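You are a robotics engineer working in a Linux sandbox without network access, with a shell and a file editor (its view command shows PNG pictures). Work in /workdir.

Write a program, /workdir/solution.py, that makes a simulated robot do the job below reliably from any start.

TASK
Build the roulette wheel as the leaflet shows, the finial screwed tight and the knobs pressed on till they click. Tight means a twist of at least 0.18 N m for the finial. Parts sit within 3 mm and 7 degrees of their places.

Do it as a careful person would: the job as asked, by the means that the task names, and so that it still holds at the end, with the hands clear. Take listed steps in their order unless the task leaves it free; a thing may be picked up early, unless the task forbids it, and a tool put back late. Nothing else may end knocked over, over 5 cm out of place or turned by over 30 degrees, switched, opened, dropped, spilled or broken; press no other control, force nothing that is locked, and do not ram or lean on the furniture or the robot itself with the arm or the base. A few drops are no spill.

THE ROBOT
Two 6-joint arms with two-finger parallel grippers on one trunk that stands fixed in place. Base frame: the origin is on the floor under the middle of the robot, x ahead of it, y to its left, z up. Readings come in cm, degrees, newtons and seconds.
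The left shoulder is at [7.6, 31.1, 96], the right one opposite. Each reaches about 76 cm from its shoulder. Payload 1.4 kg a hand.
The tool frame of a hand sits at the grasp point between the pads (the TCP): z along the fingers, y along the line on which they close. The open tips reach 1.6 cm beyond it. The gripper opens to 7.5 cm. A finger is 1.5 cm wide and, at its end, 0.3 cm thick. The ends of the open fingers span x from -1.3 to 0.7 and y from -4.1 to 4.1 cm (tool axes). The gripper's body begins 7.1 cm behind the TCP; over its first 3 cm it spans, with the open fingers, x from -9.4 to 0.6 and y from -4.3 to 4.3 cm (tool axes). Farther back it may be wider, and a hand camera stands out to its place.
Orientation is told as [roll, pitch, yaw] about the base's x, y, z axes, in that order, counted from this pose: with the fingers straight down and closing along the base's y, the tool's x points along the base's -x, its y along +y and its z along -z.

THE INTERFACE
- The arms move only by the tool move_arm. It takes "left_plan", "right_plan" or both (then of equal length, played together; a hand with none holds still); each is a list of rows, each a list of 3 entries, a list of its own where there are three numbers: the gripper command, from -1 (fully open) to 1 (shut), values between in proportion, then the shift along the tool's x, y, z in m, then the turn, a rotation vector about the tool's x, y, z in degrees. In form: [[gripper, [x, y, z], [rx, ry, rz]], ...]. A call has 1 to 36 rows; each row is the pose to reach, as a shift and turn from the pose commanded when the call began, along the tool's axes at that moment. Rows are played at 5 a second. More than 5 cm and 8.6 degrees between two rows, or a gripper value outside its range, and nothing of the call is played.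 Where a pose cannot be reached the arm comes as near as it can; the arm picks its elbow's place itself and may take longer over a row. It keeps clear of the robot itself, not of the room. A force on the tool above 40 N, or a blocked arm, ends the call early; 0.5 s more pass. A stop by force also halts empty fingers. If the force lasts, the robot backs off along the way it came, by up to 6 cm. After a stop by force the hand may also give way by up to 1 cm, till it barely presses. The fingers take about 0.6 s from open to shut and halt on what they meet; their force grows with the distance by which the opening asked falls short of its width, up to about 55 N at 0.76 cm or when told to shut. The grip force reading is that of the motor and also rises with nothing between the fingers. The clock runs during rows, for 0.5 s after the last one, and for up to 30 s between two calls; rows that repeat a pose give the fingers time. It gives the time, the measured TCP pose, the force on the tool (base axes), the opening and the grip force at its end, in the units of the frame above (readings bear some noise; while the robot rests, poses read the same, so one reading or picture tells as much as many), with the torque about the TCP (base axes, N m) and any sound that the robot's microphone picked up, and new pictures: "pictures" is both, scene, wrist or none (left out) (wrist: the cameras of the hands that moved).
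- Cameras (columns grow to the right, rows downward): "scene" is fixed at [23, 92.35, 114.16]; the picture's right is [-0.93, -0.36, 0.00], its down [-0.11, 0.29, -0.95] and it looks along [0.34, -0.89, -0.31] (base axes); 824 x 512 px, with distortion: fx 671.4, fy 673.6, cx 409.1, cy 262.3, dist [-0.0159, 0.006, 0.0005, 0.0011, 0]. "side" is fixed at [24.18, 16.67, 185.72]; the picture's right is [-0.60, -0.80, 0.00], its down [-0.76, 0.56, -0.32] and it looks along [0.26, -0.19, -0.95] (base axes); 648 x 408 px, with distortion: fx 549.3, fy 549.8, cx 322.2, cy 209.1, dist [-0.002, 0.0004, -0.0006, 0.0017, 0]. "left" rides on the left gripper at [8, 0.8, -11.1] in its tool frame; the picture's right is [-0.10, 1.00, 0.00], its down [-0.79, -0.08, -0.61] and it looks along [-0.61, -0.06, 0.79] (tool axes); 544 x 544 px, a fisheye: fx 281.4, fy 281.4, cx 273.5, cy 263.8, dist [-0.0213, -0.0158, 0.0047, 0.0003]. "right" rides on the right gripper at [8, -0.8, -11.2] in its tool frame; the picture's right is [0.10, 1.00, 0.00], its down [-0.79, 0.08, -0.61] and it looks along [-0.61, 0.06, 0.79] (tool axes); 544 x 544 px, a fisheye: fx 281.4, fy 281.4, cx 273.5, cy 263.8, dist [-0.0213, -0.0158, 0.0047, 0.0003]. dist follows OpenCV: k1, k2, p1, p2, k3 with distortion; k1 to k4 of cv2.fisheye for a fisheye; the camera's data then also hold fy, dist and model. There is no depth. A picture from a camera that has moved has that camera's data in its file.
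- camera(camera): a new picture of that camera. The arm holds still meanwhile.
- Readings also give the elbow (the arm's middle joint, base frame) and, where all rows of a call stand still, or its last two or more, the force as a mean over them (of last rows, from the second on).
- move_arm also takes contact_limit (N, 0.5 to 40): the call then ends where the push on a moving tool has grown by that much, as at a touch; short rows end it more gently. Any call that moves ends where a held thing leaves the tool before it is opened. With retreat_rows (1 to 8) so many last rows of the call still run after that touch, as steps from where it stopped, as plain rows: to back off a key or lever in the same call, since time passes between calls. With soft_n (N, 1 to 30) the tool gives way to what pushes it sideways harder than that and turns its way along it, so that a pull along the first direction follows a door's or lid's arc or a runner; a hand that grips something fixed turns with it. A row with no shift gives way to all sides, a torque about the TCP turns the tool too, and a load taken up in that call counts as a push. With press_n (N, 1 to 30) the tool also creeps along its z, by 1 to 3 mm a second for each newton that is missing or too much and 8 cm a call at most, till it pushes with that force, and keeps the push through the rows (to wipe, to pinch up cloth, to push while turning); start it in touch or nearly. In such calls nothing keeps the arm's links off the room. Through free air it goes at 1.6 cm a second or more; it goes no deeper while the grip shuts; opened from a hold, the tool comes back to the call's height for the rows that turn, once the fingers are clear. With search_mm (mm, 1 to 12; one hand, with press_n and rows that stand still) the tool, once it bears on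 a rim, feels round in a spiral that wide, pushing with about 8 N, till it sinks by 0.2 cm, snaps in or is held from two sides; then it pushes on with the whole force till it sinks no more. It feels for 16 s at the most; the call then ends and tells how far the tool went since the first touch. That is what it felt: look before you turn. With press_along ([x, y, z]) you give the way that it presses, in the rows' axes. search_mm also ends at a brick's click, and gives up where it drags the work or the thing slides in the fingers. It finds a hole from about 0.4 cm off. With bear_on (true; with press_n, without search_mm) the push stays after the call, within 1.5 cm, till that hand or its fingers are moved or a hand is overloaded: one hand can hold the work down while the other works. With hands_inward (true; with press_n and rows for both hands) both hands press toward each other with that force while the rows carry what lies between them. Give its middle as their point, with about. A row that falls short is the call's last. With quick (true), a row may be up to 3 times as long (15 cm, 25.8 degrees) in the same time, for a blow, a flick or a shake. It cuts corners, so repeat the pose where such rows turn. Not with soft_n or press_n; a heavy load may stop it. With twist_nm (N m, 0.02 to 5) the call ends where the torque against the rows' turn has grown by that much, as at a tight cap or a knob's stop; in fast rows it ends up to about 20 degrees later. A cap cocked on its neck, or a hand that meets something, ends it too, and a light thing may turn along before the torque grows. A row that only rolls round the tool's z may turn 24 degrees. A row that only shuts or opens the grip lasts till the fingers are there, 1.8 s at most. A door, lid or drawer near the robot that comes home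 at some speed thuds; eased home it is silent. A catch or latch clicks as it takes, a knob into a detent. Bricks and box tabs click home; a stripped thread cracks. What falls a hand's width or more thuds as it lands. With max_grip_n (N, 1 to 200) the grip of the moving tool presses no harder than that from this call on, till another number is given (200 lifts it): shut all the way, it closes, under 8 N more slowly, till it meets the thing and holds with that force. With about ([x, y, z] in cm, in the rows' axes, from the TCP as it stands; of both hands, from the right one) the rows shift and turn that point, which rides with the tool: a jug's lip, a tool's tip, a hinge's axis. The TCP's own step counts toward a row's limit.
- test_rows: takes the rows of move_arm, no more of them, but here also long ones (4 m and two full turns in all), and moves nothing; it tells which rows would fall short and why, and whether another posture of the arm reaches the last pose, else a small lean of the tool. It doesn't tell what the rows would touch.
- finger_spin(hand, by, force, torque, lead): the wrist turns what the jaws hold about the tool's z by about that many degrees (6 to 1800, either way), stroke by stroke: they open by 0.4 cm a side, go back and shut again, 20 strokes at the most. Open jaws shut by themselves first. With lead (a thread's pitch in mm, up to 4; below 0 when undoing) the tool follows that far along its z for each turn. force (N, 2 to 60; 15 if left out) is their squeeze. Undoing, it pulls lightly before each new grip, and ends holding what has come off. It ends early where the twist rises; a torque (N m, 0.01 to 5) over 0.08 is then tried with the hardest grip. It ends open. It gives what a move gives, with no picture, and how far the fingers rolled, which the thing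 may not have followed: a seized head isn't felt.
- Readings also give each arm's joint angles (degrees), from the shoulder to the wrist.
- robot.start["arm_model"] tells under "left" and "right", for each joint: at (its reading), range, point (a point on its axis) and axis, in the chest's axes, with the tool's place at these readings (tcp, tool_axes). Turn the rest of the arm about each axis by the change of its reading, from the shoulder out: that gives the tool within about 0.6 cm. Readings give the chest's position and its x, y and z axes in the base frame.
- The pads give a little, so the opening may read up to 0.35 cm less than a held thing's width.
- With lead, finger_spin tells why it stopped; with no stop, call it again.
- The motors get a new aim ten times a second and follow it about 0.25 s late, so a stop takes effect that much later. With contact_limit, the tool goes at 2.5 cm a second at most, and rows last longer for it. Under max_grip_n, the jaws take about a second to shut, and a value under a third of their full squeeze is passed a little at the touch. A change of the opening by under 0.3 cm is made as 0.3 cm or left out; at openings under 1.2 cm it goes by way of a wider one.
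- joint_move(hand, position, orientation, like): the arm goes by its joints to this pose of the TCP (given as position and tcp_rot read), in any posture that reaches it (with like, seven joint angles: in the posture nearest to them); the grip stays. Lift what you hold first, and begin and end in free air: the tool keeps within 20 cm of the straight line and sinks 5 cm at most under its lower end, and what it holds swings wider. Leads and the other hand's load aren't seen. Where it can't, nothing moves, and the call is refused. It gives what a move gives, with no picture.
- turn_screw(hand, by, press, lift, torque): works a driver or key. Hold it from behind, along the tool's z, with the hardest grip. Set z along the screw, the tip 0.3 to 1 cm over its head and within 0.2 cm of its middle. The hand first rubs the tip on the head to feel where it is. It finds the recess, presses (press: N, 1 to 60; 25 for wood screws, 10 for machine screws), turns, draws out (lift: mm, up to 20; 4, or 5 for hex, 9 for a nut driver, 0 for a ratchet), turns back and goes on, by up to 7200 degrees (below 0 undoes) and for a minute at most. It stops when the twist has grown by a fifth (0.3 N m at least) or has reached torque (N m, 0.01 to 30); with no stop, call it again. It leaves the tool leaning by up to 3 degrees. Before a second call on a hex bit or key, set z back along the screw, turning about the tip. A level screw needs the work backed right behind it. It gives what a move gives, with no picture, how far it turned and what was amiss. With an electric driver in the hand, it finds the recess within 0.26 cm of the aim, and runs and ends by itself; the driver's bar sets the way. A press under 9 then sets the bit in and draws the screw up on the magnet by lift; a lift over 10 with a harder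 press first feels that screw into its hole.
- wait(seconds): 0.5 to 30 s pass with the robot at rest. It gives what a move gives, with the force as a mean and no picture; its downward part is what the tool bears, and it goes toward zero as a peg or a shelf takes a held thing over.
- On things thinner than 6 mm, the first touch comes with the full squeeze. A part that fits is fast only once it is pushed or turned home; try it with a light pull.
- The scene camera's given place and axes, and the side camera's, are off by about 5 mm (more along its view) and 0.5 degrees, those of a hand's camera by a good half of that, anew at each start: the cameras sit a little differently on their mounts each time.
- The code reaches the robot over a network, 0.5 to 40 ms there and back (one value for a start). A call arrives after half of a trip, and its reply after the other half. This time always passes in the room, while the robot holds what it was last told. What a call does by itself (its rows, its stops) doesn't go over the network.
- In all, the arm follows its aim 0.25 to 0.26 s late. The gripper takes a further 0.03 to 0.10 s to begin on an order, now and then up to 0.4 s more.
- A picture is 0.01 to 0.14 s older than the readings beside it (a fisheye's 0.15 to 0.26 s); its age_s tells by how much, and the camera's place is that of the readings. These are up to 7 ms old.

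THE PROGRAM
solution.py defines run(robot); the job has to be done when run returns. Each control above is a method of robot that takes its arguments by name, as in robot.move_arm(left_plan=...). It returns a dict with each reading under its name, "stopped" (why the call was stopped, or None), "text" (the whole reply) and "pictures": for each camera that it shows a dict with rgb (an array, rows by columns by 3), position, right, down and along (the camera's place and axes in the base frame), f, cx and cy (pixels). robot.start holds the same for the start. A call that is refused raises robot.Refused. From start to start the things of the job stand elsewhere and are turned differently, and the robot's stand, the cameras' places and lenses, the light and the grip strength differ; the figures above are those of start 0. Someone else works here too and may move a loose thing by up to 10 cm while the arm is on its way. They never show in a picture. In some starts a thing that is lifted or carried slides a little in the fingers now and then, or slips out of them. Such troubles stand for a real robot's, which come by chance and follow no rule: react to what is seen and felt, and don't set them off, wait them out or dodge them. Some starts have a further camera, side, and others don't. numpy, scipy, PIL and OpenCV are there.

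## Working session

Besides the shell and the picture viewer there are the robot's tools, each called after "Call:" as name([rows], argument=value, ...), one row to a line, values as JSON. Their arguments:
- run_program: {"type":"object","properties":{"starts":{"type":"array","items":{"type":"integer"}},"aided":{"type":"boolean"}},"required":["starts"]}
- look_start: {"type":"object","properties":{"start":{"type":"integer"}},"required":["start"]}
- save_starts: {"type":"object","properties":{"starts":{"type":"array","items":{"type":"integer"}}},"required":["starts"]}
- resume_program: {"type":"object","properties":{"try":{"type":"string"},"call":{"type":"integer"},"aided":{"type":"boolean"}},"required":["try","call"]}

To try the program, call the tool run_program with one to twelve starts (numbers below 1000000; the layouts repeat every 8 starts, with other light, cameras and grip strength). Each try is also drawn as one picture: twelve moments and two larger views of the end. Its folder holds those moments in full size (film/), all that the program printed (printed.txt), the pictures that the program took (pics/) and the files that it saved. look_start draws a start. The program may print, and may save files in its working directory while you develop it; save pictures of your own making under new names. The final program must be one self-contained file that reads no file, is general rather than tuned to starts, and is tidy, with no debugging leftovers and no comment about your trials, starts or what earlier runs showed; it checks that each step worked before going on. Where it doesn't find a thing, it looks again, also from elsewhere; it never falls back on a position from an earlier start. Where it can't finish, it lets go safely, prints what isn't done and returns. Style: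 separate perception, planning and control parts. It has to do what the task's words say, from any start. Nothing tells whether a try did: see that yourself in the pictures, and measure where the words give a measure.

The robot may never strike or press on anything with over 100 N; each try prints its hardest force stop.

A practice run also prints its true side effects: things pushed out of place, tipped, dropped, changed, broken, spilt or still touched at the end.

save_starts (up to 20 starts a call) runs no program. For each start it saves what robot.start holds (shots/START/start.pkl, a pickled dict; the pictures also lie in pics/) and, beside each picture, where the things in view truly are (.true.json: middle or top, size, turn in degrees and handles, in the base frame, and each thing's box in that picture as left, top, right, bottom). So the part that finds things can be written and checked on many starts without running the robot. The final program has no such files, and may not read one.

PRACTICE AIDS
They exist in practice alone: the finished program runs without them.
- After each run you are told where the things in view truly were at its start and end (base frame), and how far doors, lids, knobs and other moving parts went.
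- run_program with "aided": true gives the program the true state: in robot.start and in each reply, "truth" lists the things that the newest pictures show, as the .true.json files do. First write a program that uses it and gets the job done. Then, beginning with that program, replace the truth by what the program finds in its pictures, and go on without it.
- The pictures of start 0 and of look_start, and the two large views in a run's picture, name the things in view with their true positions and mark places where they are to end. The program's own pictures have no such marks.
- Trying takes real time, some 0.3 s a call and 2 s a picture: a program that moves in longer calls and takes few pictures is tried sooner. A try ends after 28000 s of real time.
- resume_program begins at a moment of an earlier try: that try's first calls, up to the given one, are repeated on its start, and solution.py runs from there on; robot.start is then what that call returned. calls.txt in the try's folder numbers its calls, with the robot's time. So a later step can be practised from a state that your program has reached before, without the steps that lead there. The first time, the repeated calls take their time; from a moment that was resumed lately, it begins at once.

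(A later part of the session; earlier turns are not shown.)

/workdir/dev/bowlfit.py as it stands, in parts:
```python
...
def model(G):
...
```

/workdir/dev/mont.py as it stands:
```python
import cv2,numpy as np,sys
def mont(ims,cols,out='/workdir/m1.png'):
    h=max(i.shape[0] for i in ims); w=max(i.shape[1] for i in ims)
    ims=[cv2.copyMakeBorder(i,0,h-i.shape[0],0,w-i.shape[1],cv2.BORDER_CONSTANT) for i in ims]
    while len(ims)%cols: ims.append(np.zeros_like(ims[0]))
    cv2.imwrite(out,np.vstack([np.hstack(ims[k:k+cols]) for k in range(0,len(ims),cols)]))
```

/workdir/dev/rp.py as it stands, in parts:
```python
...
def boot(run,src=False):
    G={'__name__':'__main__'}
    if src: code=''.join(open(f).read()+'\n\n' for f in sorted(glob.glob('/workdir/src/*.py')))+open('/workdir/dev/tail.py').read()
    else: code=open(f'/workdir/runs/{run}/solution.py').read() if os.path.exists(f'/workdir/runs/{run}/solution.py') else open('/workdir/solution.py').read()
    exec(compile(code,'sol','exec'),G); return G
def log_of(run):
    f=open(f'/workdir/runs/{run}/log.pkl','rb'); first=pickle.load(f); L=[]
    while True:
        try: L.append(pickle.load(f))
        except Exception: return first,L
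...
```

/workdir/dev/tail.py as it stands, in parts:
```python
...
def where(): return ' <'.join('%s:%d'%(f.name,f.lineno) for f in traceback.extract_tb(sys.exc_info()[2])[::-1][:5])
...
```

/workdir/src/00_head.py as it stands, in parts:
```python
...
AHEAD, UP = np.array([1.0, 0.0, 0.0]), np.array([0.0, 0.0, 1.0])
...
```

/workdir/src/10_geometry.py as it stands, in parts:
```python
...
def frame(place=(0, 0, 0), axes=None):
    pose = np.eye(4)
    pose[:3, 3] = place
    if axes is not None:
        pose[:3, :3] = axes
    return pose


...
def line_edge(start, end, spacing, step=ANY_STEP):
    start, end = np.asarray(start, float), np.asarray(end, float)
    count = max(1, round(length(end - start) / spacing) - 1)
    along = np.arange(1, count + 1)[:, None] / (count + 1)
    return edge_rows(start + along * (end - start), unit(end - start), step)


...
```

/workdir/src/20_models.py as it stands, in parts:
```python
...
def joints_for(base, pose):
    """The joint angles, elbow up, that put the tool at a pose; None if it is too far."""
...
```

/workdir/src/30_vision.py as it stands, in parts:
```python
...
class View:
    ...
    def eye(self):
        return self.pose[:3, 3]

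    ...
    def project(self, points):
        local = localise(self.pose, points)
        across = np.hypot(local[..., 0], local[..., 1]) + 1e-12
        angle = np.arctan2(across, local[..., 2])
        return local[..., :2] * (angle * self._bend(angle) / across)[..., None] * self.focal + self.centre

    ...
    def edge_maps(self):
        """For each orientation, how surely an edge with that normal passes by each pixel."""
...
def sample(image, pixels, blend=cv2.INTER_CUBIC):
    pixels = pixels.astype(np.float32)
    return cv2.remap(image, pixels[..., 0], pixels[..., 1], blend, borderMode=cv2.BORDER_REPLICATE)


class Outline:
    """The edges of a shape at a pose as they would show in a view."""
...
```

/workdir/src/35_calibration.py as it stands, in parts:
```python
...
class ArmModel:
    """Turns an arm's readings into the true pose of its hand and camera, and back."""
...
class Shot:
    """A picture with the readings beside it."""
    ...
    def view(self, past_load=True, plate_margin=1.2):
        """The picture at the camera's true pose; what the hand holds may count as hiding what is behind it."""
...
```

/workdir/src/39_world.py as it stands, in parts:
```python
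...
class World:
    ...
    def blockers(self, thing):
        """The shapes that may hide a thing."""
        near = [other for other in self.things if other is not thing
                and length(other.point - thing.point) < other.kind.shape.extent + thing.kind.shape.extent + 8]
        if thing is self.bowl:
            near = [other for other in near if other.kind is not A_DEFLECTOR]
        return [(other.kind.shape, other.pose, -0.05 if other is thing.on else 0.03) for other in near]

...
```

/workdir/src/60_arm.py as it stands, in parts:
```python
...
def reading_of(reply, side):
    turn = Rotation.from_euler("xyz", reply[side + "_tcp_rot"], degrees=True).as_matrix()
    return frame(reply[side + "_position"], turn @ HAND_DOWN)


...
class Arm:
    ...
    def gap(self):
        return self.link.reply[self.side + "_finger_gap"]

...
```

Call:
run_program(starts=[118,119,120,121,122,123,124,125,126,127,128,129])

```text
start 118: the simulator could not run this start; take another

start 119: the program ran to its end; ended at 1557 s after 668 calls; force stops 0; side effects: none; picture: runs/044_start119/film.png
truly, at the start (base frame, cm): roulette bowl middle [33.8, -30.9, 76.8], turned -92.0 degrees; ball bearing middle [18.9, -9.2, 74.5], turned -76.0 degrees; roulette rotor middle [43.0, -59.0, 79.0], turned -83.0 degrees; turret middle [29.5, -7.8, 75.7], turned -116.0 degrees; handle cross middle [40.0, -7.5, 74.7], turned -45.0 degrees; ball deflector middle [19.8, -52.5, 76.0], turned -80.0 degrees; ball deflector middle [20.6, -57.0, 76.0], turned -80.0 degrees; ball deflector middle [21.4, -61.5, 76.0], turned -80.0 degrees; ball deflector middle [22.2, -66.0, 76.0], turned -80.0 degrees; ball deflector middle [24.8, -51.6, 76.0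], turned -80.0 degrees; ball deflector middle [25.6, -56.1, 76.0], turned -80.0 degrees; ball deflector middle [26.4, -60.7, 76.0], turned -80.0 degrees; ball deflector middle [27.1, -65.2, 76.0], turned -80.0 degrees; finial middle [18.4, -1.0, 75.7], turned -115.0 degrees; handle knob middle [26.7, -3.2, 74.9], turned -78.0 degrees; handle knob middle [32.1, 7.7, 74.9], turned -60.0 degrees
truly, at the end (base frame, cm): roulette bowl middle [33.8, -30.9, 76.8], turned -92.0 degrees; ball bearing middle [33.8, -30.9, 75.5], turned 13.0 degrees; roulette rotor middle [33.8, -30.9, 81.0], turned 83.0 degrees; turret middle [33.8, -30.9, 82.1], turned -34.0 degrees; handle cross middle [33.8, -30.9, 84.5], turned 79.0 degrees; ball deflector middle [34.2, -19.7, 78.0], turned -2.0 degrees; ball deflector middle [25.7, -38.5, 78.0], turned 43.0 degrees; ball deflector middle [22.7, -30.5, 78.0], turned -92.0 degrees; ball deflector middle [45.0, -31.2, 78.0], turned -92.0 degrees; ball deflector middle [33.4, -42.0, 78.0], turned -2.0 degrees; ball deflector middle [41.4, -39.0, 78.0], turned -47.0 degrees; ball deflector middle [42.0, -23.2, 78.0], turned 43.0 degrees; ball deflector middle [26.2, -22.7, 78.0], turned -46.0 degrees; finial middle [33.8, -30.9, 86.7], turned -18.0 degrees; handle knob middle [32.9, -35.4, 85.3], turned -143.0 degrees; handle knob middle [38.3, -31.7, 85.3], turned -121.0 degrees
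The wheel is built.

start 120: the simulator could not run this start; take another

start 121: the program ran to its end; ended at 2373 s after 960 calls; force stops 0; side effects: none; picture: runs/044_start121/film.png
truly, at the start (base frame, cm): roulette bowl middle [47.4, 4.2, 76.8], turned -45.0 degrees; ball bearing middle [17.7, 12.0, 74.5], turned -66.0 degrees; roulette rotor middle [71.6, -11.0, 79.0], turned -41.0 degrees; turret middle [27.6, 14.7, 75.7], turned -43.0 degrees; handle cross middle [33.5, 22.9, 74.7], turned -23.0 degrees; ball deflector middle [53.6, -22.8, 76.0], turned -48.0 degrees; ball deflector middle [56.7, -26.2, 76.0], turned -48.0 degrees; ball deflector middle [59.8, -29.6, 76.0], turned -48.0 degrees; ball deflector middle [62.8, -33.0, 76.0], turned -48.0 degrees; ball deflector middle [57.3, -19.4, 76.0], turned -48.0 degrees; ball deflector middle [60.4, -22.9, 76.0], turned -48.0 degrees; ball deflector middle [63.5, -26.3, 76.0], turned -48.0 degrees; ball deflector middle [66.6, -29.7, 76.0], turned -48.0 degrees; finial middle [23.7, 7.0, 75.7], turned -18.0 degrees; handle knob middle [17.4, 20.2, 74.9], turned -43.0 degrees; handle knob middle [20.9, 18.1, 74.9], turned -16.0 degrees
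truly, at the end (base frame, cm): roulette bowl middle [43.6, -4.6, 76.8], turned 9.0 degrees; ball bearing middle [43.5, -4.6, 75.5], turned 122.0 degrees; roulette rotor middle [43.5, -4.6, 81.0], turned 12.0 degrees; turret middle [43.5, -4.6, 82.1], turned -38.0 degrees; handle cross middle [43.4, -4.6, 84.5], turned -55.0 degrees; ball deflector middle [45.3, -15.7, 78.0], turned 9.0 degrees; ball deflector middle [54.5, -2.9, 78.0], turned 99.0 degrees; ball deflector middle [32.5, -6.4, 78.0], turned 99.0 degrees; ball deflector middle [50.1, 4.3, 78.0], turned 55.0 degrees; ball deflector middle [52.6, -11.2, 78.0], turned 144.0 degrees; ball deflector middle [37.0, -13.7, 78.0], turned 54.0 degrees; ball deflector middle [34.6, 1.9, 78.0], turned 144.0 degrees; ball deflector middle [41.8, 6.3, 78.0], turned 9.0 degrees; finial middle [43.5, -4.6, 86.7], turned -64.0 degrees; handle knob middle [17.4, 20.2, 74.9], turned -43.0 degrees; handle knob middle [40.8, -0.8, 85.3], turned -158.0 degrees
Stopped, as the knob is not to be found. Not done: knob.

start 122: the simulator could not run this start; take another

start 123: the simulator could not run this start; take another

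start 124: the program did not end by itself; ended at 168 s after 71 calls; force stops 0; side effects: none; picture: runs/044_start124/film.png
truly, at the start (base frame, cm): roulette bowl middle [45.7, 2.4, 76.8], turned -46.0 degrees; ball bearing middle [22.5, 9.0, 74.5], turned -54.0 degrees; roulette rotor middle [72.7, -15.3, 79.0], turned -39.0 degrees; turret middle [26.4, 15.0, 75.7], turned -63.0 degrees; handle cross middle [33.6, 23.0, 74.7], turned 0.0 degrees; ball deflector middle [50.3, -26.1, 76.0], turned -41.0 degrees; ball deflector middle [53.8, -29.1, 76.0], turned -41.0 degrees; ball deflector middle [57.3, -32.1, 76.0], turned -41.0 degrees; ball deflector middle [60.7, -35.1, 76.0], turned -41.0 degrees; ball deflector middle [53.6, -22.3, 76.0], turned -41.0 degrees; ball deflector middle [57.0, -25.3, 76.0], turned -41.0 degrees; ball deflector middle [60.5, -28.3, 76.0], turned -41.0 degrees; ball deflector middle [64.0, -31.3, 76.0], turned -41.0 degrees; finial middle [18.4, 5.9, 75.7], turned -54.0 degrees; handle knob middle [18.1, 15.0, 74.9], turned -52.0 degrees; handle knob middle [24.1, 35.5, 74.9], turned -17.0 degrees
truly, at the end (base frame, cm): roulette bowl middle [45.7, 2.4, 76.8], turned -46.0 degrees; ball bearing middle [22.5, 9.0, 74.5], turned -54.0 degrees; roulette rotor middle [72.7, -15.3, 79.0], turned -39.0 degrees; turret middle [26.4, 15.0, 75.7], turned -63.0 degrees; handle cross middle [33.6, 23.0, 74.7], turned 0.0 degrees; ball deflector middle [50.3, -26.1, 76.0], turned -41.0 degrees; ball deflector middle [53.8, -29.1, 76.0], turned -41.0 degrees; ball deflector middle [57.3, -32.1, 76.0], turned -41.0 degrees; ball deflector middle [60.7, -35.1, 76.0], turned -41.0 degrees; ball deflector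 middle [53.6, -22.3, 76.0], turned -41.0 degrees; ball deflector middle [57.0, -25.3, 76.0], turned -41.0 degrees; ball deflector middle [60.5, -28.3, 76.0], turned -41.0 degrees; ball deflector middle [64.0, -31.3, 76.0], turned -41.0 degrees; finial middle [18.4, 5.9, 75.7], turned -54.0 degrees; handle knob middle [18.1, 15.0, 74.9], turned -52.0 degrees; handle knob middle [24.1, 35.5, 74.9], turned -17.0 degrees

start 125: the simulator could not run this start; take another

start 126: the simulator could not run this start; take another

start 127: the program ran to its end; ended at 1654 s after 709 calls; force stops 0; side effects: none; picture: runs/044_start127/film.png
truly, at the start (base frame, cm): roulette bowl middle [33.8, -30.9, 76.8], turned -92.0 degrees; ball bearing middle [18.9, -9.2, 74.5], turned -76.0 degrees; roulette rotor middle [43.0, -59.0, 79.0], turned -83.0 degrees; turret middle [29.5, -7.8, 75.7], turned -116.0 degrees; handle cross middle [40.0, -7.5, 74.7], turned -45.0 degrees; ball deflector middle [19.9, -52.4, 76.0], turned -80.0 degrees; ball deflector middle [20.7, -57.0, 76.0], turned -80.0 degrees; ball deflector middle [21.4, -61.5, 76.0], turned -80.0 degrees; ball deflector middle [22.2, -66.0, 76.0], turned -80.0 degrees; ball deflector middle [24.8, -51.6, 76.0], turned -80.0 degrees; ball deflector middle [25.6, -56.1, 76.0], turned -80.0 degrees; ball deflector middle [26.4, -60.6, 76.0], turned -80.0 degrees; ball deflector middle [27.2, -65.2, 76.0], turned -80.0 degrees; finial middle [18.4, -1.0, 75.7], turned -115.0 degrees; handle knob middle [26.7, -3.2, 74.9], turned -78.0 degrees; handle knob middle [32.1, 7.7, 74.9], turned -60.0 degrees
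truly, at the end (base frame, cm): roulette bowl middle [33.2, -31.8, 76.8], turned -130.0 degrees; ball bearing middle [33.2, -31.7, 75.5], turned -27.0 degrees; roulette rotor middle [33.2, -31.7, 81.0], turned 128.0 degrees; turret middle [33.2, -31.7, 82.1], turned 11.0 degrees; handle cross middle [33.2, -31.8, 84.5], turned 123.0 degrees; ball deflector middle [24.6, -24.7, 78.0], turned 51.0 degrees; ball deflector middle [32.1, -20.7, 78.0], turned -85.0 degrees; ball deflector middle [22.1, -32.8, 78.0], turned 5.0 degrees; ball deflector middle [41.8, -38.8, 78.0], turned -129.0 degrees; ball deflector middle [40.3, -23.1, 78.0], turned -40.0 degrees; ball deflector middle [26.1, -40.3, 78.0], turned -40.0 degrees; ball deflector middle [34.2, -42.8, 78.0], turned -84.0 degrees; ball deflector middle [44.3, -30.7, 78.0], turned 5.0 degrees; finial middle [33.2, -31.7, 86.7], turned -18.0 degrees; handle knob middle [35.7, -35.6, 85.3], turned -142.0 degrees; handle knob middle [29.3, -34.3, 85.3], turned -127.0 degrees
The wheel is built.

start 128: the program ran to its end; ended at 2012 s after 806 calls; force stops 0; side effects: none; picture: runs/044_start128/film.png
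truly, at the start (base frame, cm): roulette bowl middle [59.9, 4.3, 76.8], turned -91.0 degrees; ball bearing middle [49.1, 28.6, 74.5], turned -85.0 degrees; roulette rotor middle [67.3, -22.5, 79.0], turned -92.0 degrees; turret middle [42.5, 28.5, 75.7], turned -119.0 degrees; handle cross middle [65.0, 27.5, 74.7], turned -45.0 degrees; ball deflector middle [48.8, -19.2, 76.0], turned -89.0 degrees; ball deflector middle [48.9, -23.8, 76.0], turned -89.0 degrees; ball deflector middle [48.9, -28.4, 76.0], turned -89.0 degrees; ball deflector middle [49.0, -33.0, 76.0], turned -89.0 degrees; ball deflector middle [53.8, -19.2, 76.0], turned -89.0 degrees; ball deflector middle [53.9, -23.8, 76.0], turned -89.0 degrees; ball deflector middle [53.9, -28.4, 76.0], turned -89.0 degrees; ball deflector middle [54.0, -33.0, 76.0], turned -89.0 degrees; finial middle [46.6, 34.2, 75.7], turned -92.0 degrees; handle knob middle [55.0, 36.3, 74.9], turned -78.0 degrees; handle knob middle [56.8, 44.2, 74.9], turned -95.0 degrees
truly, at the end (base frame, cm): roulette bowl middle [50.6, 7.3, 76.8], turned 8.0 degrees; ball bearing middle [50.6, 7.2, 75.5], turned 132.0 degrees; roulette rotor middle [50.6, 7.2, 81.0], turned -103.0 degrees; turret middle [50.7, 7.3, 82.1], turned 172.0 degrees; handle cross middle [50.7, 7.3, 84.5], turned -118.0 degrees; ball deflector middle [61.6, 8.9, 78.0], turned -82.0 degrees; ball deflector middle [59.6, 0.6, 78.0], turned -37.0 degrees; ball deflector middle [41.6, 13.9, 78.0], turned 143.0 degrees; ball deflector middle [39.6, 5.6, 78.0], turned 99.0 degrees; ball deflector middle [52.3, -3.8, 78.0], turned 8.0 degrees; ball deflector middle [57.2, 16.2, 78.0], turned -126.0 degrees; ball deflector middle [48.9, 18.3, 78.0],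 turned -172.0 degrees; ball deflector middle [43.9, -1.7, 78.0], turned 55.0 degrees; finial middle [50.6, 7.2, 86.7], turned 174.0 degrees; handle knob middle [54.8, 5.1, 85.3], turned 5.0 degrees; handle knob middle [52.8, 11.3, 85.3], turned 97.0 degrees
The wheel is built.

start 129: the program ran to its end; ended at 2392 s after 974 calls; force stops 0; side effects: none; picture: runs/044_start129/film.png
truly, at the start (base frame, cm): roulette bowl middle [47.4, 4.2, 76.8], turned -45.0 degrees; ball bearing middle [17.7, 12.0, 74.5], turned -66.0 degrees; roulette rotor middle [71.6, -11.0, 79.0], turned -41.0 degrees; turret middle [27.6, 14.7, 75.7], turned -43.0 degrees; handle cross middle [33.5, 22.9, 74.7], turned -23.0 degrees; ball deflector middle [53.6, -22.8, 76.0], turned -48.0 degrees; ball deflector middle [56.7, -26.2, 76.0], turned -48.0 degrees; ball deflector middle [59.8, -29.6, 76.0], turned -48.0 degrees; ball deflector middle [62.8, -33.0, 76.0], turned -48.0 degrees; ball deflector middle [57.3, -19.4, 76.0], turned -48.0 degrees; ball deflector middle [60.4, -22.9, 76.0], turned -48.0 degrees; ball deflector middle [63.5, -26.3, 76.0], turned -48.0 degrees; ball deflector middle [66.6, -29.7, 76.0], turned -48.0 degrees; finial middle [23.7, 7.0, 75.7], turned -18.0 degrees; handle knob middle [17.4, 20.2, 74.9], turned -43.0 degrees; handle knob middle [20.9, 18.1, 74.9], turned -16.0 degrees
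truly, at the end (base frame, cm): roulette bowl middle [44.4, -4.9, 76.8], turned 10.0 degrees; ball bearing middle [44.4, -4.9, 75.5], turned 127.0 degrees; roulette rotor middle [44.4, -5.0, 81.0], turned 9.0 degrees; turret middle [44.4, -4.9, 82.1], turned -70.0 degrees; handle cross middle [44.4, -4.9, 84.5], turned -56.0 degrees; ball deflector middle [46.3, -16.0, 78.0], turned 10.0 degrees; ball deflector middle [55.4, -3.1, 78.0], turned 99.0 degrees; ball deflector middle [35.4, 1.6, 78.0], turned 145.0 degrees; ball deflector middle [50.9, 4.1, 78.0], turned 54.0 degrees; ball deflector middle [53.5, -11.4, 78.0], turned 145.0 degrees; ball deflector middle [38.0, -14.1, 78.0], turned 55.0 degrees; ball deflector middle [33.5, -6.8, 78.0], turned 99.0 degrees; ball deflector middle [42.6, 6.0, 78.0], turned 9.0 degrees; finial middle [44.4, -5.0, 86.7], turned -65.0 degrees; handle knob middle [17.4, 20.2, 74.9], turned -43.0 degrees; handle knob middle [41.8, -1.1, 85.3], turned 178.0 degrees
Stopped, as the knob is not to be found. Not done: knob.
```

```bash
cd /workdir; free -g; cat /sys/fs/cgroup/memory.max 2>/dev/null; cat /sys/fs/cgroup/memory.events 2>/dev/null; df -h /workdir | tail -1; ls runs | grep 044; for d in runs/044_*; do echo == $d; tail -2 $d/notes.txt | cut -c1-200; cat $d/printed.txt | tail -3 | cut -c1-300; done
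```

```text
               total        used        free      shared  buff/cache   available
Mem:               3           0           2           0           0           3
Swap:              0           0           0
/dev/vda        252G  8.3G   73G  11% /
044_start118
044_start119
044_start120
044_start121
044_start122
044_start123
044_start124
044_start125
044_start126
044_start127
044_start128
044_start129
== runs/044_start118
[33 120s] spot [ 82.  -15.5] 3 [  0.48  -3.93  -1.85  -0.55 -11.09] [ 0.06 -0.35 -0.24 -0.17 -0.41]
[33 122s] stock [('rot', 70.3, -14.1), ('tra', 56.5, -26.2), ('cro', 33.6, 28.6), ('scr', 64.0, 27.8), ('tur', 25.9, 15.0), ('fin', 19.5, 3.0), ('bea', 21.4, 12.3), ('kno', 21.1, 34.0), ('kno', 17.1, 
== runs/044_start119
[667 1955s] confirm knob 0.98 1.00 [ 0.03 -0.03  0.02 -2.26 -0.04  0.01]
[668 1956s] END
The wheel is built.
== runs/044_start120
[33 119s] spot [55.25 35.5 ] 4 [ -2.74  -5.92  -1.85   1.98 -23.57] [-0.33 -0.52 -0.25  0.67 -0.81]
[33 124s] stock [('rot', 66.3, -23.2), ('tra', 50.5, -26.3), ('cro', 64.9, 26.6), ('scr', 82.5, 13.8), ('tur', 42.7, 27.8), ('fin', 46.6, 33.5), ('bea', 49.1, 27.8), ('kno', 69.7, 38.3), ('kno', 56.8,
== runs/044_start121
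[959 2397s] TROUBLE the knob is not to be found approach:2251 <take:2261 <fetch:2630 <advance:2613 <build:2595
[960 2398s] END
Stopped, as the knob is not to be found. Not done: knob.
== runs/044_start122
[44 154s] SHORT left hand out of reach, approached as far as the arm can: row 5 (row 5: the arm would meet the other arm; short by 3.5 cm and 3.0 degrees)
[44 154s] no shot the left arm was stopped: out of reach
== runs/044_start123
[81 270s] held 0.84 0.80 [ 0.01 -0.01  0.04 -0.26  0.42 -0.47]
[84 925s] held 0.83 0.77 [ 0.   -0.    0.01 -0.33 -0.41 -0.08]
== runs/044_start124
[33 79s] stock [('rot', 72.1, -14.5), ('tra', 57.2, -28.0), ('cro', 33.0, 23.1), ('scr', 68.2, 25.5), ('tur', 26.0, 15.2), ('fin', 18.1, 6.0), ('bea', 22.2, 9.2), ('kno', 23.5, 35.6), ('kno', 20.6, 31
[71 184s] learn 19 145.05 [4.7 4.2 2.2 3.  3.1 2.9 1.1 3.5 2.5 2.9 4.7 4.8 2.2 0.7 1.8 2.  1.7 1.6 1.8] [45.54  2.75 74.49] 44.16 1
== runs/044_start125
[33 111s] spot [75.75 -0.75] 1 [-7.05 -3.84 -4.87 -2.9  -5.89] [-0.91 -0.33 -0.65 -0.92 -0.21]
[33 114s] stock [('rot', 43.1, -58.0), ('tra', 25.5, -57.5), ('cro', 44.9, -6.0), ('scr', 68.0, -32.7), ('tur', 28.6, -11.6), ('fin', 19.2, -11.7), ('bea', 23.8, -5.3), ('kno', 16.3, -5.3), ('kno', 43
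== runs/044_start126
[71 254s] learn 19 157.12 [3.5 4.4 1.5 4.6 3.1 2.1 4.4 1.8 1.3 1.8 4.8 4.3 2.8 2.1 3.7 2.3 2.2 2.  1.3] [46.74  5.06 74.52] -42.75 1
[71 258s] large rotor 0.82 [ 71.5 -14. ]
== runs/044_start127
[708 1998s] confirm knob 0.90 1.00 [ 0.01 -0.    0.09 -1.59  0.33 -0.  ]
[709 1999s] END
The wheel is built.
== runs/044_start128
[805 2172s] confirm knob 0.98 1.00 [-0.03 -0.05  0.13 -0.82 -0.9   0.  ]
[806 2173s] END
The wheel is built.
== runs/044_start129
[973 2425s] TROUBLE the knob is not to be found approach:2251 <take:2261 <fetch:2630 <advance:2613 <build:2595
[974 2426s] END
Stopped, as the knob is not to be found. Not done: knob.
```

```bash
cd /workdir; for d in 119 121 127 128 129; do echo == $d; grep -E "TROUBLE|NOT SEATED|STOPPED|SHORT|REFUSED|SLID|no shot|END|Traceback" runs/044_start$d/notes.txt | cut -c1-220; done
```

```text
== 119
[668 1956s] END
== 121
[122 999s] TROUBLE the deflector does not go into its seat seat:2332 <put:2298 <fetch:2631 <advance:2613 <build:2595
[649 1963s] TROUBLE there is no free way for the arm route:1472 <travel:2119 <go:2125 <seat:2322 <put:2298
[651 1967s] TROUBLE there is no free way for the arm route:1472 <travel:2119 <go:2125 <seat:2322 <put:2298
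[653 1971s] TROUBLE there is no free way for the arm route:1472 <travel:2119 <go:2125 <seat:2322 <put:2298
[719 2092s] TROUBLE the knob is not to be found approach:2251 <take:2261 <fetch:2630 <advance:2613 <build:2595
[759 2141s] TROUBLE the knob is not to be found approach:2251 <take:2261 <fetch:2630 <advance:2613 <build:2595
[799 2191s] TROUBLE the knob is not to be found approach:2251 <take:2261 <fetch:2630 <advance:2613 <build:2595
[839 2243s] TROUBLE the knob is not to be found approach:2251 <take:2261 <fetch:2630 <advance:2613 <build:2595
[879 2293s] TROUBLE the knob is not to be found approach:2251 <take:2261 <fetch:2630 <advance:2613 <build:2595
[919 2344s] TROUBLE the knob is not to be found approach:2251 <take:2261 <fetch:2630 <advance:2613 <build:2595
[959 2397s] TROUBLE the knob is not to be found approach:2251 <take:2261 <fetch:2630 <advance:2613 <build:2595
[960 2398s] END
== 127
[295 1229s] TROUBLE the rotor is not to be found look:2227 <approach:2249 <take:2261 <fetch:2630 <advance:2613
[421 1415s] NOT SEATED
[694 1968s] SLID 0.84 0.44 [-0.2  -0.01  0.21  0.12 -3.79 -0.02]
[709 1999s] END
== 128
[806 2173s] END
== 129
[352 1341s] TROUBLE the turret is not to be found look:2227 <approach:2249 <take:2261 <fetch:2630 <advance:2613
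[446 1483s] SLID 0.90 0.84 [ 0.33  0.14  1.68 -2.76 -0.46  0.67]
[688 1988s] TROUBLE there is no free way for the arm route:1472 <travel:2119 <go:2125 <seat:2322 <put:2298
[690 1992s] TROUBLE there is no free way for the arm route:1472 <travel:2119 <go:2125 <seat:2322 <put:2298
[692 1997s] TROUBLE there is no free way for the arm route:1472 <travel:2119 <go:2125 <seat:2322 <put:2298
[694 2001s] TROUBLE there is no free way for the arm route:1472 <travel:2119 <go:2125 <set_down:2303 <put:2296
[723 2048s] SLID 0.85 0.40 [ 0.13  0.01 -0.31 -0.13  1.16  0.01]
[731 2071s] SLID 0.94 0.43 [-0.3  -0.02  0.28 -0.05 -4.76  0.  ]
[773 2162s] TROUBLE the knob is not to be found approach:2251 <take:2261 <fetch:2630 <advance:2613 <build:2595
[813 2214s] TROUBLE the knob is not to be found approach:2251 <take:2261 <fetch:2630 <advance:2613 <build:2595
[853 2263s] TROUBLE the knob is not to be found approach:2251 <take:2261 <fetch:2630 <advance:2613 <build:2595
[893 2314s] TROUBLE the knob is not to be found approach:2251 <take:2261 <fetch:2630 <advance:2613 <build:2595
[933 2367s] TROUBLE the knob is not to be found approach:2251 <take:2261 <fetch:2630 <advance:2613 <build:2595
[973 2425s] TROUBLE the knob is not to be found approach:2251 <take:2261 <fetch:2630 <advance:2613 <build:2595
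[974 2426s] END
```

```bash
cd /workdir; free -m; dmesg 2>/dev/null | grep -i -E "oom|killed" | tail -5 | cut -c1-250; sed -n '/^\[64[0-9] /,/^\[760 /p' runs/044_start121/notes.txt | grep -v -E "spot|large" | cut -c1-230 | head -70
```

```text
               total        used        free      shared  buff/cache   available
Mem:            3984         357        2965          13         892        3626
Swap:              0           0           0
[641 1952s] see knob 0.98 1.00 [-0.05  0.27  0.18 -0.01  0.04 -0.  ]
[643 1954s] see knob 0.98 0.30 [-0.01 -0.01 -0.03  0.02 -0.   -0.  ]
[646 1958s] hidden knob
[647 1959s] closed knob 1.39 [-0.13 -0.12 -0.04]
[649 1961s] held 1.00 0.26 [ 0.04 -0.01  0.03 -0.03 -0.43 -0.01]
[649 1963s] TROUBLE there is no free way for the arm route:1472 <travel:2119 <go:2125 <seat:2322 <put:2298
[651 1967s] TROUBLE there is no free way for the arm route:1472 <travel:2119 <go:2125 <seat:2322 <put:2298
[653 1971s] TROUBLE there is no free way for the arm route:1472 <travel:2119 <go:2125 <seat:2322 <put:2298
[658 1980s] held 0.99 0.46 [ 0.07 -0.01  0.03 -0.22  0.47 -0.06]
[662 1987s] set down knob [ 0.05  0.06 -0.18] 0.30
[668 1995s] cross [0.88 0.78 0.63 0.75] [-0.06  0.13 -0.09  0.19  0.61  0.24]
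[668 1998s] PLAN knob right 2.3 lean -5 yaws 87 -16 [24.05 -1.94] [43.87 -8.73 84.94]
[671 2003s] see knob 0.99 1.00 [-0.05 -0.02  0.03 -0.03  0.05 -0.  ]
[673 2005s] see knob 0.89 1.00 [-0.03 -0.01 -0.05  0.01  0.04 -0.01]
[676 2009s] see knob 0.93 1.00 [-0.03 -0.06  0.05  0.01  0.06 -0.01]
[677 2010s] closed knob 1.39 [-0.04 -0.09 -0.09]
[679 2013s] held 0.98 0.47 [-0.01 -0.01  0.02 -0.08 -0.61 -0.01]
[682 2019s] held 0.96 0.47 [-0.   -0.01  0.   -0.01 -0.03 -0.  ]
[682 2019s] see cross 0.91 0.58 [-0.03 -0.1  -0.03  0.6   0.47  0.55]
[686 2026s] held 0.93 0.47 [ 0.01 -0.01 -0.01  0.23  0.25  0.02]
[686 2026s] see cross 0.87 0.53 [ 0.    0.02 -0.04  0.1   0.33 -0.  ]
[688 2031s] enter knob 0.35 [-0.02 -0.02] 1
[689 2034s] entered knob -0.05 [0.07 0.01] 1
[690 2037s] press 3 25.40 [ 0.03 -0.05 -0.07  0.07 -0.18 -0.13] 
[691 2040s] press 6 25.40 [ 0.09 -0.41 -0.28  1.58  0.47 -0.14] 
[692 2042s] press 9 25.40 [ 0.13 -0.7  -0.46  4.07  0.9   0.14] 
[693 2045s] press 13 25.40 [ 0.1  -0.67 -0.57  4.19  0.96  0.12] 
[694 2048s] HEARD snap
[694 2048s] press 16 25.40 [ 0.11 -0.63 -0.72  4.19  0.97  0.12] snap
[700 2058s] see cross 0.89 0.51 [-0.11  0.04  0.02  0.21  0.35  0.72]
[700 2058s] confirm knob 0.97 1.00 [-0.05  0.01  0.08 -0.8   0.42  0.02]
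[700 2058s] spin right 157.23 157.23 10.00
[703 2062s] see finial 0.80 1.00 [ 0.04  0.06  0.03 -0.1   0.63  0.  ]
[705 2065s] see finial 0.79 1.00 [-0.02  0.02 -0.09  0.17 -0.22  0.  ]
[708 2068s] see finial 0.86 0.89 [-0.03  0.05 -0.06 -0.07 -0.15 -0.  ]
[715 2085s] cross [0.86 0.77 0.73 0.72] [-0.08  0.11  0.07  0.56  0.46  0.74]
[715 2086s] PLAN knob left 9.3 lean -20 yaws 2 -117 [16.77 20.13] [28.   10.   74.58]
[719 2092s] hidden knob
[719 2092s] TROUBLE the knob is not to be found approach:2251 <take:2261 <fetch:2630 <advance:2613 <build:2595
[752 2128s] bowl [ 0.34 -0.15 -0.87  0.52 -1.9   0.83]
[752 2129s] stock [('tra', 58.5, -25.9), ('scr', 66.1, 25.3), ('kno', 16.8, 20.5)]
[755 2134s] cross [0.85 0.78 0.73 0.71] [-0.3   0.1   0.04  0.49  0.5  -0.94]
[755 2135s] PLAN knob left 9.5 lean -20 yaws 3 42 [16.78 20.46] [26.    8.   74.58]
[759 2141s] hidden knob
[759 2141s] TROUBLE the knob is not to be found approach:2251 <take:2261 <fetch:2630 <advance:2613 <build:2595
[792 2177s] bowl [ 0.04  0.07 -0.08  0.02 -0.05 -0.33]
[792 2179s] stock [('tra', 58.4, -25.9), ('scr', 66.8, 26.3), ('kno', 16.5, 20.4)]
[795 2185s] cross [0.88 0.77 0.75 0.73] [-0.05 -0.05  0.04  0.48  0.51  0.32]
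[795 2185s] PLAN knob left 9.8 lean -20 yaws 3 42 [16.53 20.43] [26.    8.   74.58]
[799 2191s] hidden knob
[799 2191s] TROUBLE the knob is not to be found approach:2251 <take:2261 <fetch:2630 <advance:2613 <build:2595
[832 2230s] bowl [-0.05 -0.05  0.04 -0.16  0.18 -0.12]
[832 2231s] stock [('tra', 58.4, -26.0), ('scr', 65.9, 27.6), ('kno', 16.7, 20.4)]
[835 2237s] cross [0.87 0.79 0.76 0.72] [0.03 0.05 0.05 0.54 0.45 0.18]
[835 2237s] PLAN knob left 9.6 lean -20 yaws 3 42 [16.71 20.43] [26.    8.   74.58]
[839 2243s] hidden knob
[839 2243s] TROUBLE the knob is not to be found approach:2251 <take:2261 <fetch:2630 <advance:2613 <build:2595
[872 2279s] bowl [ 0.37 -0.18 -0.85  0.53 -1.89  0.68]
[872 2280s] stock [('tra', 58.5, -25.9), ('scr', 65.7, 26.4), ('kno', 16.8, 20.4)]
[875 2286s] cross [0.86 0.78 0.74 0.71] [-0.35  0.16  0.06  0.54  0.48 -0.66]
[875 2287s] PLAN knob left 9.5 lean -20 yaws 3 42 [16.8  20.44] [26.    8.   74.58]
[879 2293s] hidden knob
[879 2293s] TROUBLE the knob is not to be found approach:2251 <take:2261 <fetch:2630 <advance:2613 <build:2595
[912 2330s] bowl [ 0.03  0.04 -0.06 -0.   -0.09 -0.7 ]
[912 2331s] stock [('tra', 58.4, -25.9), ('scr', 67.9, 24.4), ('kno', 16.6, 20.5)]
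[915 2337s] cross [0.87 0.77 0.73 0.7 ] [-0.01 -0.05  0.04  0.47  0.53  0.65]
[915 2338s] PLAN knob left 9.7 lean -20 yaws 3 42 [16.63 20.48] [26.    8.   74.58]
[919 2344s] hidden knob
[919 2344s] TROUBLE the knob is not to be found approach:2251 <take:2261 <fetch:2630 <advance:2613 <build:2595
[952 2381s] bowl [-0.07 -0.01  0.02 -0.1   0.23  0.04]
```

```bash
cd /workdir; cat dev/rp.py dev/pv.py; ls runs/044_start121 | head -80 | tr '\n' ' '
```

```text
"""offline replay helper: J=replay(run,ck) -> job with a Replay robot, using that run's solution.py"""
import sys,os,pickle,glob,time,traceback
import numpy as np
def boot(run,src=False):
    G={'__name__':'__main__'}
    if src: code=''.join(open(f).read()+'\n\n' for f in sorted(glob.glob('/workdir/src/*.py')))+open('/workdir/dev/tail.py').read()
    else: code=open(f'/workdir/runs/{run}/solution.py').read() if os.path.exists(f'/workdir/runs/{run}/solution.py') else open('/workdir/solution.py').read()
    exec(compile(code,'sol','exec'),G); return G
def log_of(run):
    f=open(f'/workdir/runs/{run}/log.pkl','rb'); first=pickle.load(f); L=[]
    while True:
        try: L.append(pickle.load(f))
        except Exception: return first,L
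class End(Exception): pass
class Rep:
    class Refused(Exception): pass
    def __init__(s,run,at=0,stop=10**9): s.start,s.log=log_of(run); s.i=at; s.stop=stop
    def __getattr__(s,name):
        if name.startswith('_'): raise AttributeError(name)
        def call(**kw):
            if s.i>=min(len(s.log),s.stop) or s.log[s.i][0]!=name: raise End((s.i,name))
            s.i+=1; return s.log[s.i-1][2]
        return call
def replay(run,ck,stop=10**9,src=False,base=0):
    G=boot(run,src); r=Rep(run,ck-base,stop-base); G['note']=lambda *a,quiet=False:quiet or print('[%d]'%(r.i+base),*[('%.2f'%x if isinstance(x,float) else x) for x in a]); G['mark']=lambda j:0
    job=G['restore'](f'/workdir/runs/{run}/ck_{ck}.pkl',r); job.MOST_SETBACKS=99
    return G,job,r
"""pv.py run call1 call2 ... : montage of the camera pictures taken at these calls -> m1.png"""
import sys; sys.path.insert(0,'/workdir/dev')
from rp import log_of
import numpy as np, cv2
run=sys.argv[1]; first,L=log_of(run); base=0; zoom=False; ims=[]
for a in sys.argv[2:]:
    if a.startswith('b'): base=int(a[1:]); continue
    if a=='z': zoom=True; continue
    if a=='f': zoom=False; continue
    i=int(a)-base-1
    while L[i][0]!='camera': i-=1
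    p=list(L[i][2]['pictures'].values())[0]; im=(255*(p['rgb'][:,:,::-1]/255.)**.7).astype(np.uint8)
    im=cv2.resize(im[140:340,170:370],(420,420),interpolation=cv2.INTER_CUBIC) if zoom else cv2.resize(im[:400,20:524],(420,333))
    im=np.pad(im,((0,420-len(im)),(0,0),(0,0)))
    cv2.putText(im,str(i+1+base),(4,18),0,.6,(255,255,255),2); ims.append(im)
n=min(3,len(ims)); ims+= [0*ims[0]]*(-len(ims)%n)
cv2.imwrite('/workdir/m1.png',np.vstack([np.hstack(ims[k:k+n]) for k in range(0,len(ims),n)]))
calls.txt ck_122.pkl ck_138.pkl ck_163.pkl ck_186.pkl ck_209.pkl ck_233.pkl ck_256.pkl ck_268.pkl ck_295.pkl ck_324.pkl ck_349.pkl ck_374.pkl ck_397.pkl ck_420.pkl ck_534.pkl ck_572.pkl ck_607.pkl ck_637.pkl ck_649.pkl ck_651.pkl ck_653.pkl ck_665.pkl ck_700.pkl ck_71.pkl ck_712.pkl ck_719.pkl ck_759.pkl ck_799.pkl ck_839.pkl ck_879.pkl ck_919.pkl ck_97.pkl film film.png log.pkl notes.txt pics printed.txt quiet.txt solution.py 
```

```bash
cd /workdir; python dev/pv.py 044_start121 719 641 643 646 752 748; grep -n "camera" runs/044_start121/calls.txt | sed -n '/ 7[0-5][0-9]/p' | head -3; awk '$1>=712 && $1<=756' runs/044_start121/calls.txt | cut -c1-100 | head -50
```

```text
268:268 716.0 s camera
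271:271 725.3 s camera
273:273 729.2 s camera
712 1809.3 s move_arm
713 1812.0 s move_arm
714 1815.3 s move_arm
715 1815.5 s camera
716 1821.5 s move_arm
717 1824.6 s move_arm
718 1827.7 s move_arm
719 1827.9 s camera
720 1829.2 s move_arm
721 1832.9 s move_arm
722 1835.7 s move_arm
723 1839.0 s move_arm
724 1839.2 s camera
725 1841.7 s move_arm
726 1845.0 s move_arm
727 1845.2 s camera
728 1847.4 s move_arm
729 1850.7 s move_arm
730 1850.9 s camera
731 1853.6 s move_arm
732 1857.0 s move_arm
733 1857.1 s camera
734 1859.2 s move_arm
735 1862.6 s move_arm
736 1862.8 s camera
737 1866.5 s move_arm
738 1868.2 s move_arm
739 1871.3 s move_arm
740 1871.4 s camera
741 1874.0 s move_arm
742 1877.3 s move_arm
743 1877.5 s camera
744 1879.5 s move_arm
745 1882.8 s move_arm
746 1883.0 s camera
747 1885.7 s move_arm
748 1889.0 s move_arm
749 1889.2 s camera
750 1891.4 s move_arm
751 1894.7 s move_arm
752 1894.9 s camera
753 1900.5 s move_arm
754 1903.8 s move_arm
755 1904.0 s camera
756 1909.8 s move_arm
```

View /workdir/m1.png

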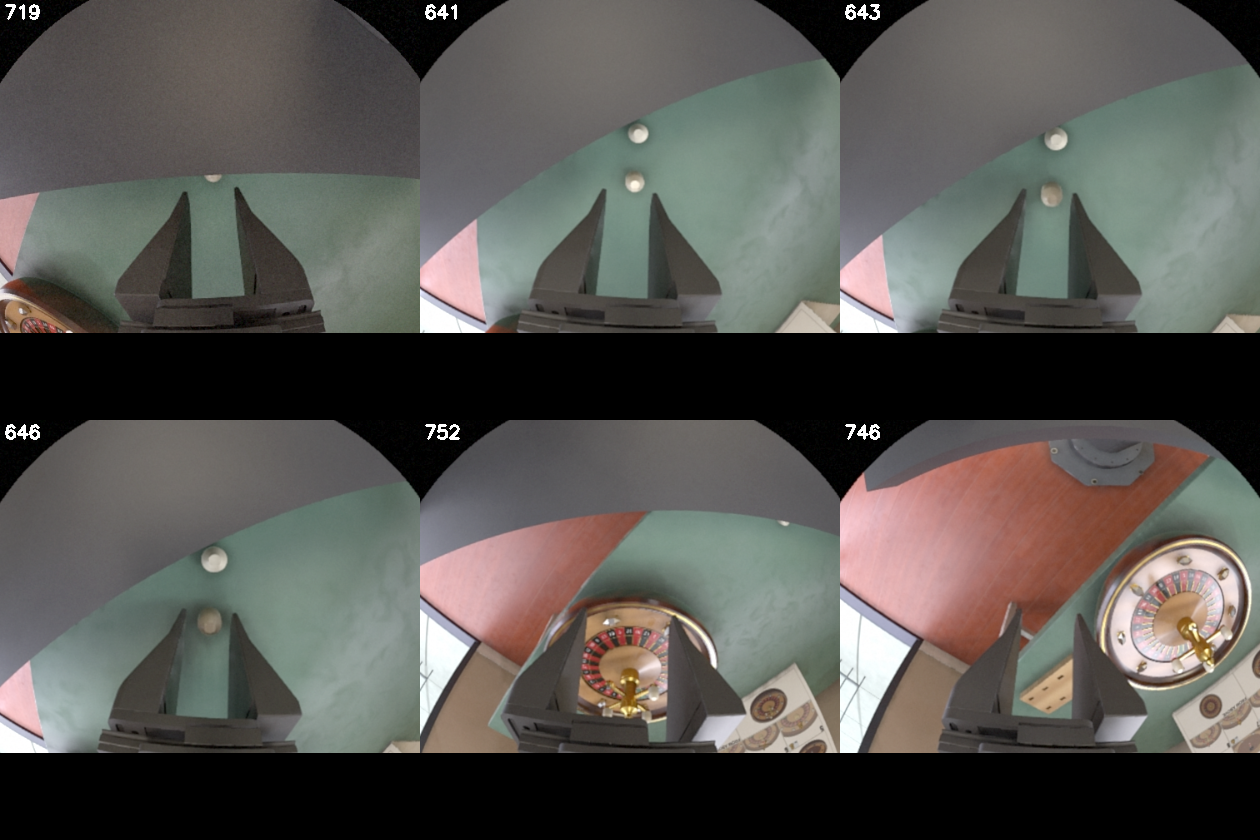

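```bash
cd /workdir/dev; cat > t14.py <<'E'
exec(open('lib.py').read())
from rp import *
class Edge:
    def edges(s,eye,spacing):
        z=85.2 if eye[0]<16 else 79
        return line_edge((16,-40,z),(16,40,z),1.0)
for run in ['044_start121','044_start129','044_start119','044_start128','044_start127']:
    G=boot(run); first,L=log_of(run); ck=sorted(int(f.split('_')[-1][:-4]) for f in glob.glob(f'/workdir/runs/{run}/ck_*'))[0]
    job=G['restore'](f'/workdir/runs/{run}/ck_{ck}.pkl',None); last=first; out={'left':[],'right':[]}
    for i,(n,kw,rep) in enumerate(L):
        if n!='camera': last=rep; continue
        side=kw['camera']; arm=[a for a in job.arms if a.side==side][0]; m=ArmModel(arm.model.base,arm.model.mount,None); m.errors=arm.model.errors
        v=Shot(m,rep['pictures'][side],joints_for(m.base,reading_of(last,side)),last[side+'_finger_gap']).view(); v.blockers=v.blockers[:1]
        if v.eye[0]>34: continue
        class E2(Edge):
            def edges(s,eye,spacing): return Edge().edges(v.eye,0)-np.r_[16,v.eye[1],79,0,0,0,0,0,0]
        P=frame((16,v.eye[1],79))
        o=Outline(v,E2(),P)
        if len(o)<25: continue
        best=max(((np.mean(sample(v.edge_maps.max(axis=0),v.project(o.points+dx*AHEAD)[None],cv2.INTER_LINEAR)),dx) for dx in np.arange(-3,3,.05)))
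        out[side].append((i+1,*v.eye.round(0),round(best[1],2),round(float(best[0]),2)))
    print(run,job.world.bowl.point)
    for s in out:
        for o in out[s][:9]+out[s][9::4][:5]: print('  ',s,*o)
E
python t14.py
```

```text
044_start121 [46.63  4.47 74.58]
   left 11 23.0 31.0 108.0 -0.6 0.76
   left 14 31.0 11.0 108.0 -0.65 0.89
   left 17 19.0 8.0 108.0 -0.45 0.7
   left 43 22.0 25.0 96.0 -0.6 0.73
   left 52 26.0 10.0 105.0 -0.75 0.8
   left 620 32.0 3.0 100.0 -1.0 0.88
   left 622 32.0 2.0 98.0 -1.05 0.87
   left 637 32.0 2.0 99.0 -0.95 0.89
   left 719 15.0 21.0 95.0 -0.2 0.61
   left 730 23.0 24.0 107.0 -0.55 0.77
   left 770 23.0 38.0 107.0 -0.6 0.79
   left 816 20.0 8.0 107.0 -0.4 0.66
   left 856 14.0 2.0 107.0 -0.05 0.51
   left 919 15.0 21.0 95.0 -0.2 0.64
   right 27 23.0 -31.0 108.0 -0.15 0.54
   right 30 30.0 -10.0 108.0 -1.15 0.72
   right 33 19.0 -8.0 108.0 -0.1 0.32
   right 59 33.0 -3.0 103.0 -1.0 0.74
   right 298 28.0 7.0 88.0 -2.6 0.45
   right 301 25.0 -4.0 86.0 -2.15 0.47
   right 304 11.0 12.0 94.0 0.7 0.57
   right 352 23.0 5.0 92.0 -1.25 0.54
   right 354 23.0 5.0 90.0 -1.5 0.55
   right 359 23.0 6.0 89.0 -1.5 0.56
   right 752 14.0 -2.0 107.0 0.1 0.44
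   right 832 19.0 -8.0 107.0 -0.05 0.32
   right 906 22.0 -38.0 107.0 -0.25 0.57
044_start129 [46.62  4.44 74.5 ]
   left 11 22.0 31.0 108.0 -0.6 0.75
   left 14 30.0 11.0 108.0 -0.7 0.89
   left 17 19.0 9.0 108.0 -0.4 0.66
   left 40 27.0 21.0 96.0 -0.9 0.8
   left 52 25.0 10.0 106.0 -0.7 0.82
   left 364 22.0 24.0 108.0 -0.6 0.79
   left 367 23.0 1.0 108.0 -0.35 0.83
   left 370 14.0 2.0 108.0 -0.15 0.68
   left 657 33.0 2.0 100.0 -1.1 0.9
   left 773 14.0 21.0 96.0 -0.25 0.57
   left 824 23.0 31.0 108.0 -0.55 0.77
   left 867 23.0 2.0 108.0 -0.4 0.85
   left 910 24.0 14.0 108.0 -0.6 0.84
   left 973 14.0 21.0 95.0 -0.3 0.62
   right 27 23.0 -31.0 107.0 -0.2 0.61
   right 30 31.0 -10.0 107.0 -1.1 0.74
   right 33 20.0 -8.0 107.0 -0.3 0.34
   right 59 33.0 -2.0 103.0 -0.95 0.76
   right 268 26.0 -29.0 100.0 -0.35 0.59
   right 296 27.0 8.0 88.0 -2.5 0.35
   right 299 25.0 -3.0 86.0 -2.1 0.37
   right 302 11.0 12.0 93.0 0.65 0.58
   right 352 24.0 6.0 92.0 -1.35 0.52
   right 380 23.0 -24.0 107.0 -0.15 0.59
   right 681 16.0 20.0 91.0 -0.4 0.28
   right 806 25.0 -14.0 107.0 -0.75 0.52
   right 886 14.0 -2.0 107.0 0.05 0.41
   right 966 20.0 -7.0 107.0 -0.15 0.32
044_start119 [ 33.19 -31.13  74.22]
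   left 11 23.0 31.0 107.0 -1.7 0.7
   left 17 19.0 7.0 107.0 0.05 0.42
   left 37 27.0 -7.0 101.0 -0.6 0.57
   left 43 29.0 1.0 96.0 -1.15 0.84
   left 46 15.0 -9.0 96.0 -0.3 0.69
   left 52 24.0 -2.0 102.0 -0.3 0.42
   right 27 23.0 -31.0 107.0 -0.4 0.69
   right 33 19.0 -8.0 107.0 -0.15 0.65
   right 71 21.0 -27.0 103.0 -0.35 0.63
   right 131 19.0 -45.0 94.0 -0.25 0.55
   right 133 18.0 -46.0 91.0 -0.35 0.55
   right 141 19.0 -46.0 92.0 -0.25 0.52
   right 257 25.0 -15.0 88.0 0.5 0.58
   right 260 21.0 -2.0 92.0 -0.6 0.66
   right 263 13.0 -10.0 93.0 0.3 0.53
   right 309 22.0 -15.0 91.0 -0.5 0.68
   right 361 18.0 4.0 92.0 -0.25 0.59
   right 552 30.0 -39.0 92.0 -0.9 0.62
   right 612 26.0 -5.0 91.0 -1.05 0.85
044_start128 [59.64  3.07 74.28]
   left 17 20.0 7.0 107.0 -0.4 0.4
   left 333 31.0 28.0 98.0 -0.35 0.5
   right 27 23.0 -31.0 107.0 -0.7 0.65
   right 33 20.0 -8.0 107.0 -0.2 0.61
044_start127 [ 33.16 -31.22  74.59]
   left 11 23.0 31.0 107.0 -1.85 0.62
   left 17 20.0 7.0 107.0 -0.65 0.24
   left 40 29.0 1.0 96.0 -1.05 0.61
   left 52 25.0 -3.0 102.0 -0.0 0.31
   left 307 23.0 24.0 107.0 0.35 0.64
   left 313 14.0 2.0 107.0 0.45 0.4
   right 27 22.0 -31.0 108.0 -2.4 0.65
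   right 33 19.0 -8.0 107.0 -0.25 0.46
   right 56 27.0 -26.0 105.0 -0.7 0.46
   right 108 18.0 -46.0 94.0 2.85 0.41
   right 110 18.0 -46.0 91.0 2.95 0.48
   right 117 18.0 -46.0 92.0 2.95 0.47
   right 253 19.0 -33.0 95.0 -2.5 0.41
   right 255 19.0 -33.0 92.0 2.55 0.38
   right 262 19.0 -33.0 93.0 -0.2 0.38
   right 265 25.0 -15.0 88.0 -1.6 0.7
   right 326 23.0 -1.0 107.0 -0.25 0.67
   right 359 22.0 -16.0 87.0 -0.0 0.78
   right 406 17.0 -2.0 90.0 -1.45 0.37
   right 421 33.0 -31.0 105.0 -0.3 0.71
```

```bash
cd /workdir/dev; sed -i 's/^        for o in out\[s\].*/        ALL+=[(run,s,*o) for o in out[s]]/; s/^for run in \[.*/ALL=[]\nfor run in ["044_start121","044_start129","044_start119","044_start128","044_start127"]:/; s/\*v.eye.round(0)/*v.eye/' t14.py; cat >> t14.py <<'E'
from scipy.optimize import least_squares
A=[a for a in ALL if a[-1]>.5]; D=np.array([a[3:] for a in A]); ex,ez,dx=D[:,0],D[:,2],D[:,3]
zm=np.where(ex<16,85.2,79); s=(ex-16-dx)/(ez-zm)   # slope of the sight line
def res(p,z=None):
    lo=ex-s*(ez-p[1]); hi=ex-s*(ez-p[2]); return np.minimum(lo,hi)-p[0]
r=least_squares(res,[16,80,86],loss='cauchy',f_scale=.2); print(r.x); e=res(r.x)
for run in dict.fromkeys(a[0] for a in A):
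    for sd in('left','right'):
        k=[i for i,a in enumerate(A) if a[0]==run and a[1]==sd]
        if k: print(run,sd,len(k),np.percentile(e[k],[10,30,50,70,90]))
E
python t14.py
```

```text
044_start121 [46.63  4.47 74.58]
044_start129 [46.62  4.44 74.5 ]
044_start119 [ 33.19 -31.13  74.22]
044_start128 [59.64  3.07 74.28]
044_start127 [ 33.16 -31.22  74.59]
[15.75 79.89 86.42]
044_start121 left 29 [-0.1  -0.08 -0.06 -0.    0.08]
044_start121 right 15 [-0.48 -0.19  0.07  0.26  0.33]
044_start129 left 26 [-0.19 -0.15 -0.11 -0.04  0.01]
044_start129 right 15 [-0.42 -0.16  0.19  0.25  0.33]
044_start119 left 4 [-0.86 -0.24 -0.13 -0.1   0.03]
044_start119 right 22 [0.01 0.11 0.17 0.21 0.54]
044_start128 right 2 [-0.18 -0.1  -0.02  0.06  0.14]
044_start127 left 3 [-1.06 -0.57 -0.08  0.27  0.63]
044_start127 right 19 [-0.6  -0.18  0.11  0.22  0.43]
```

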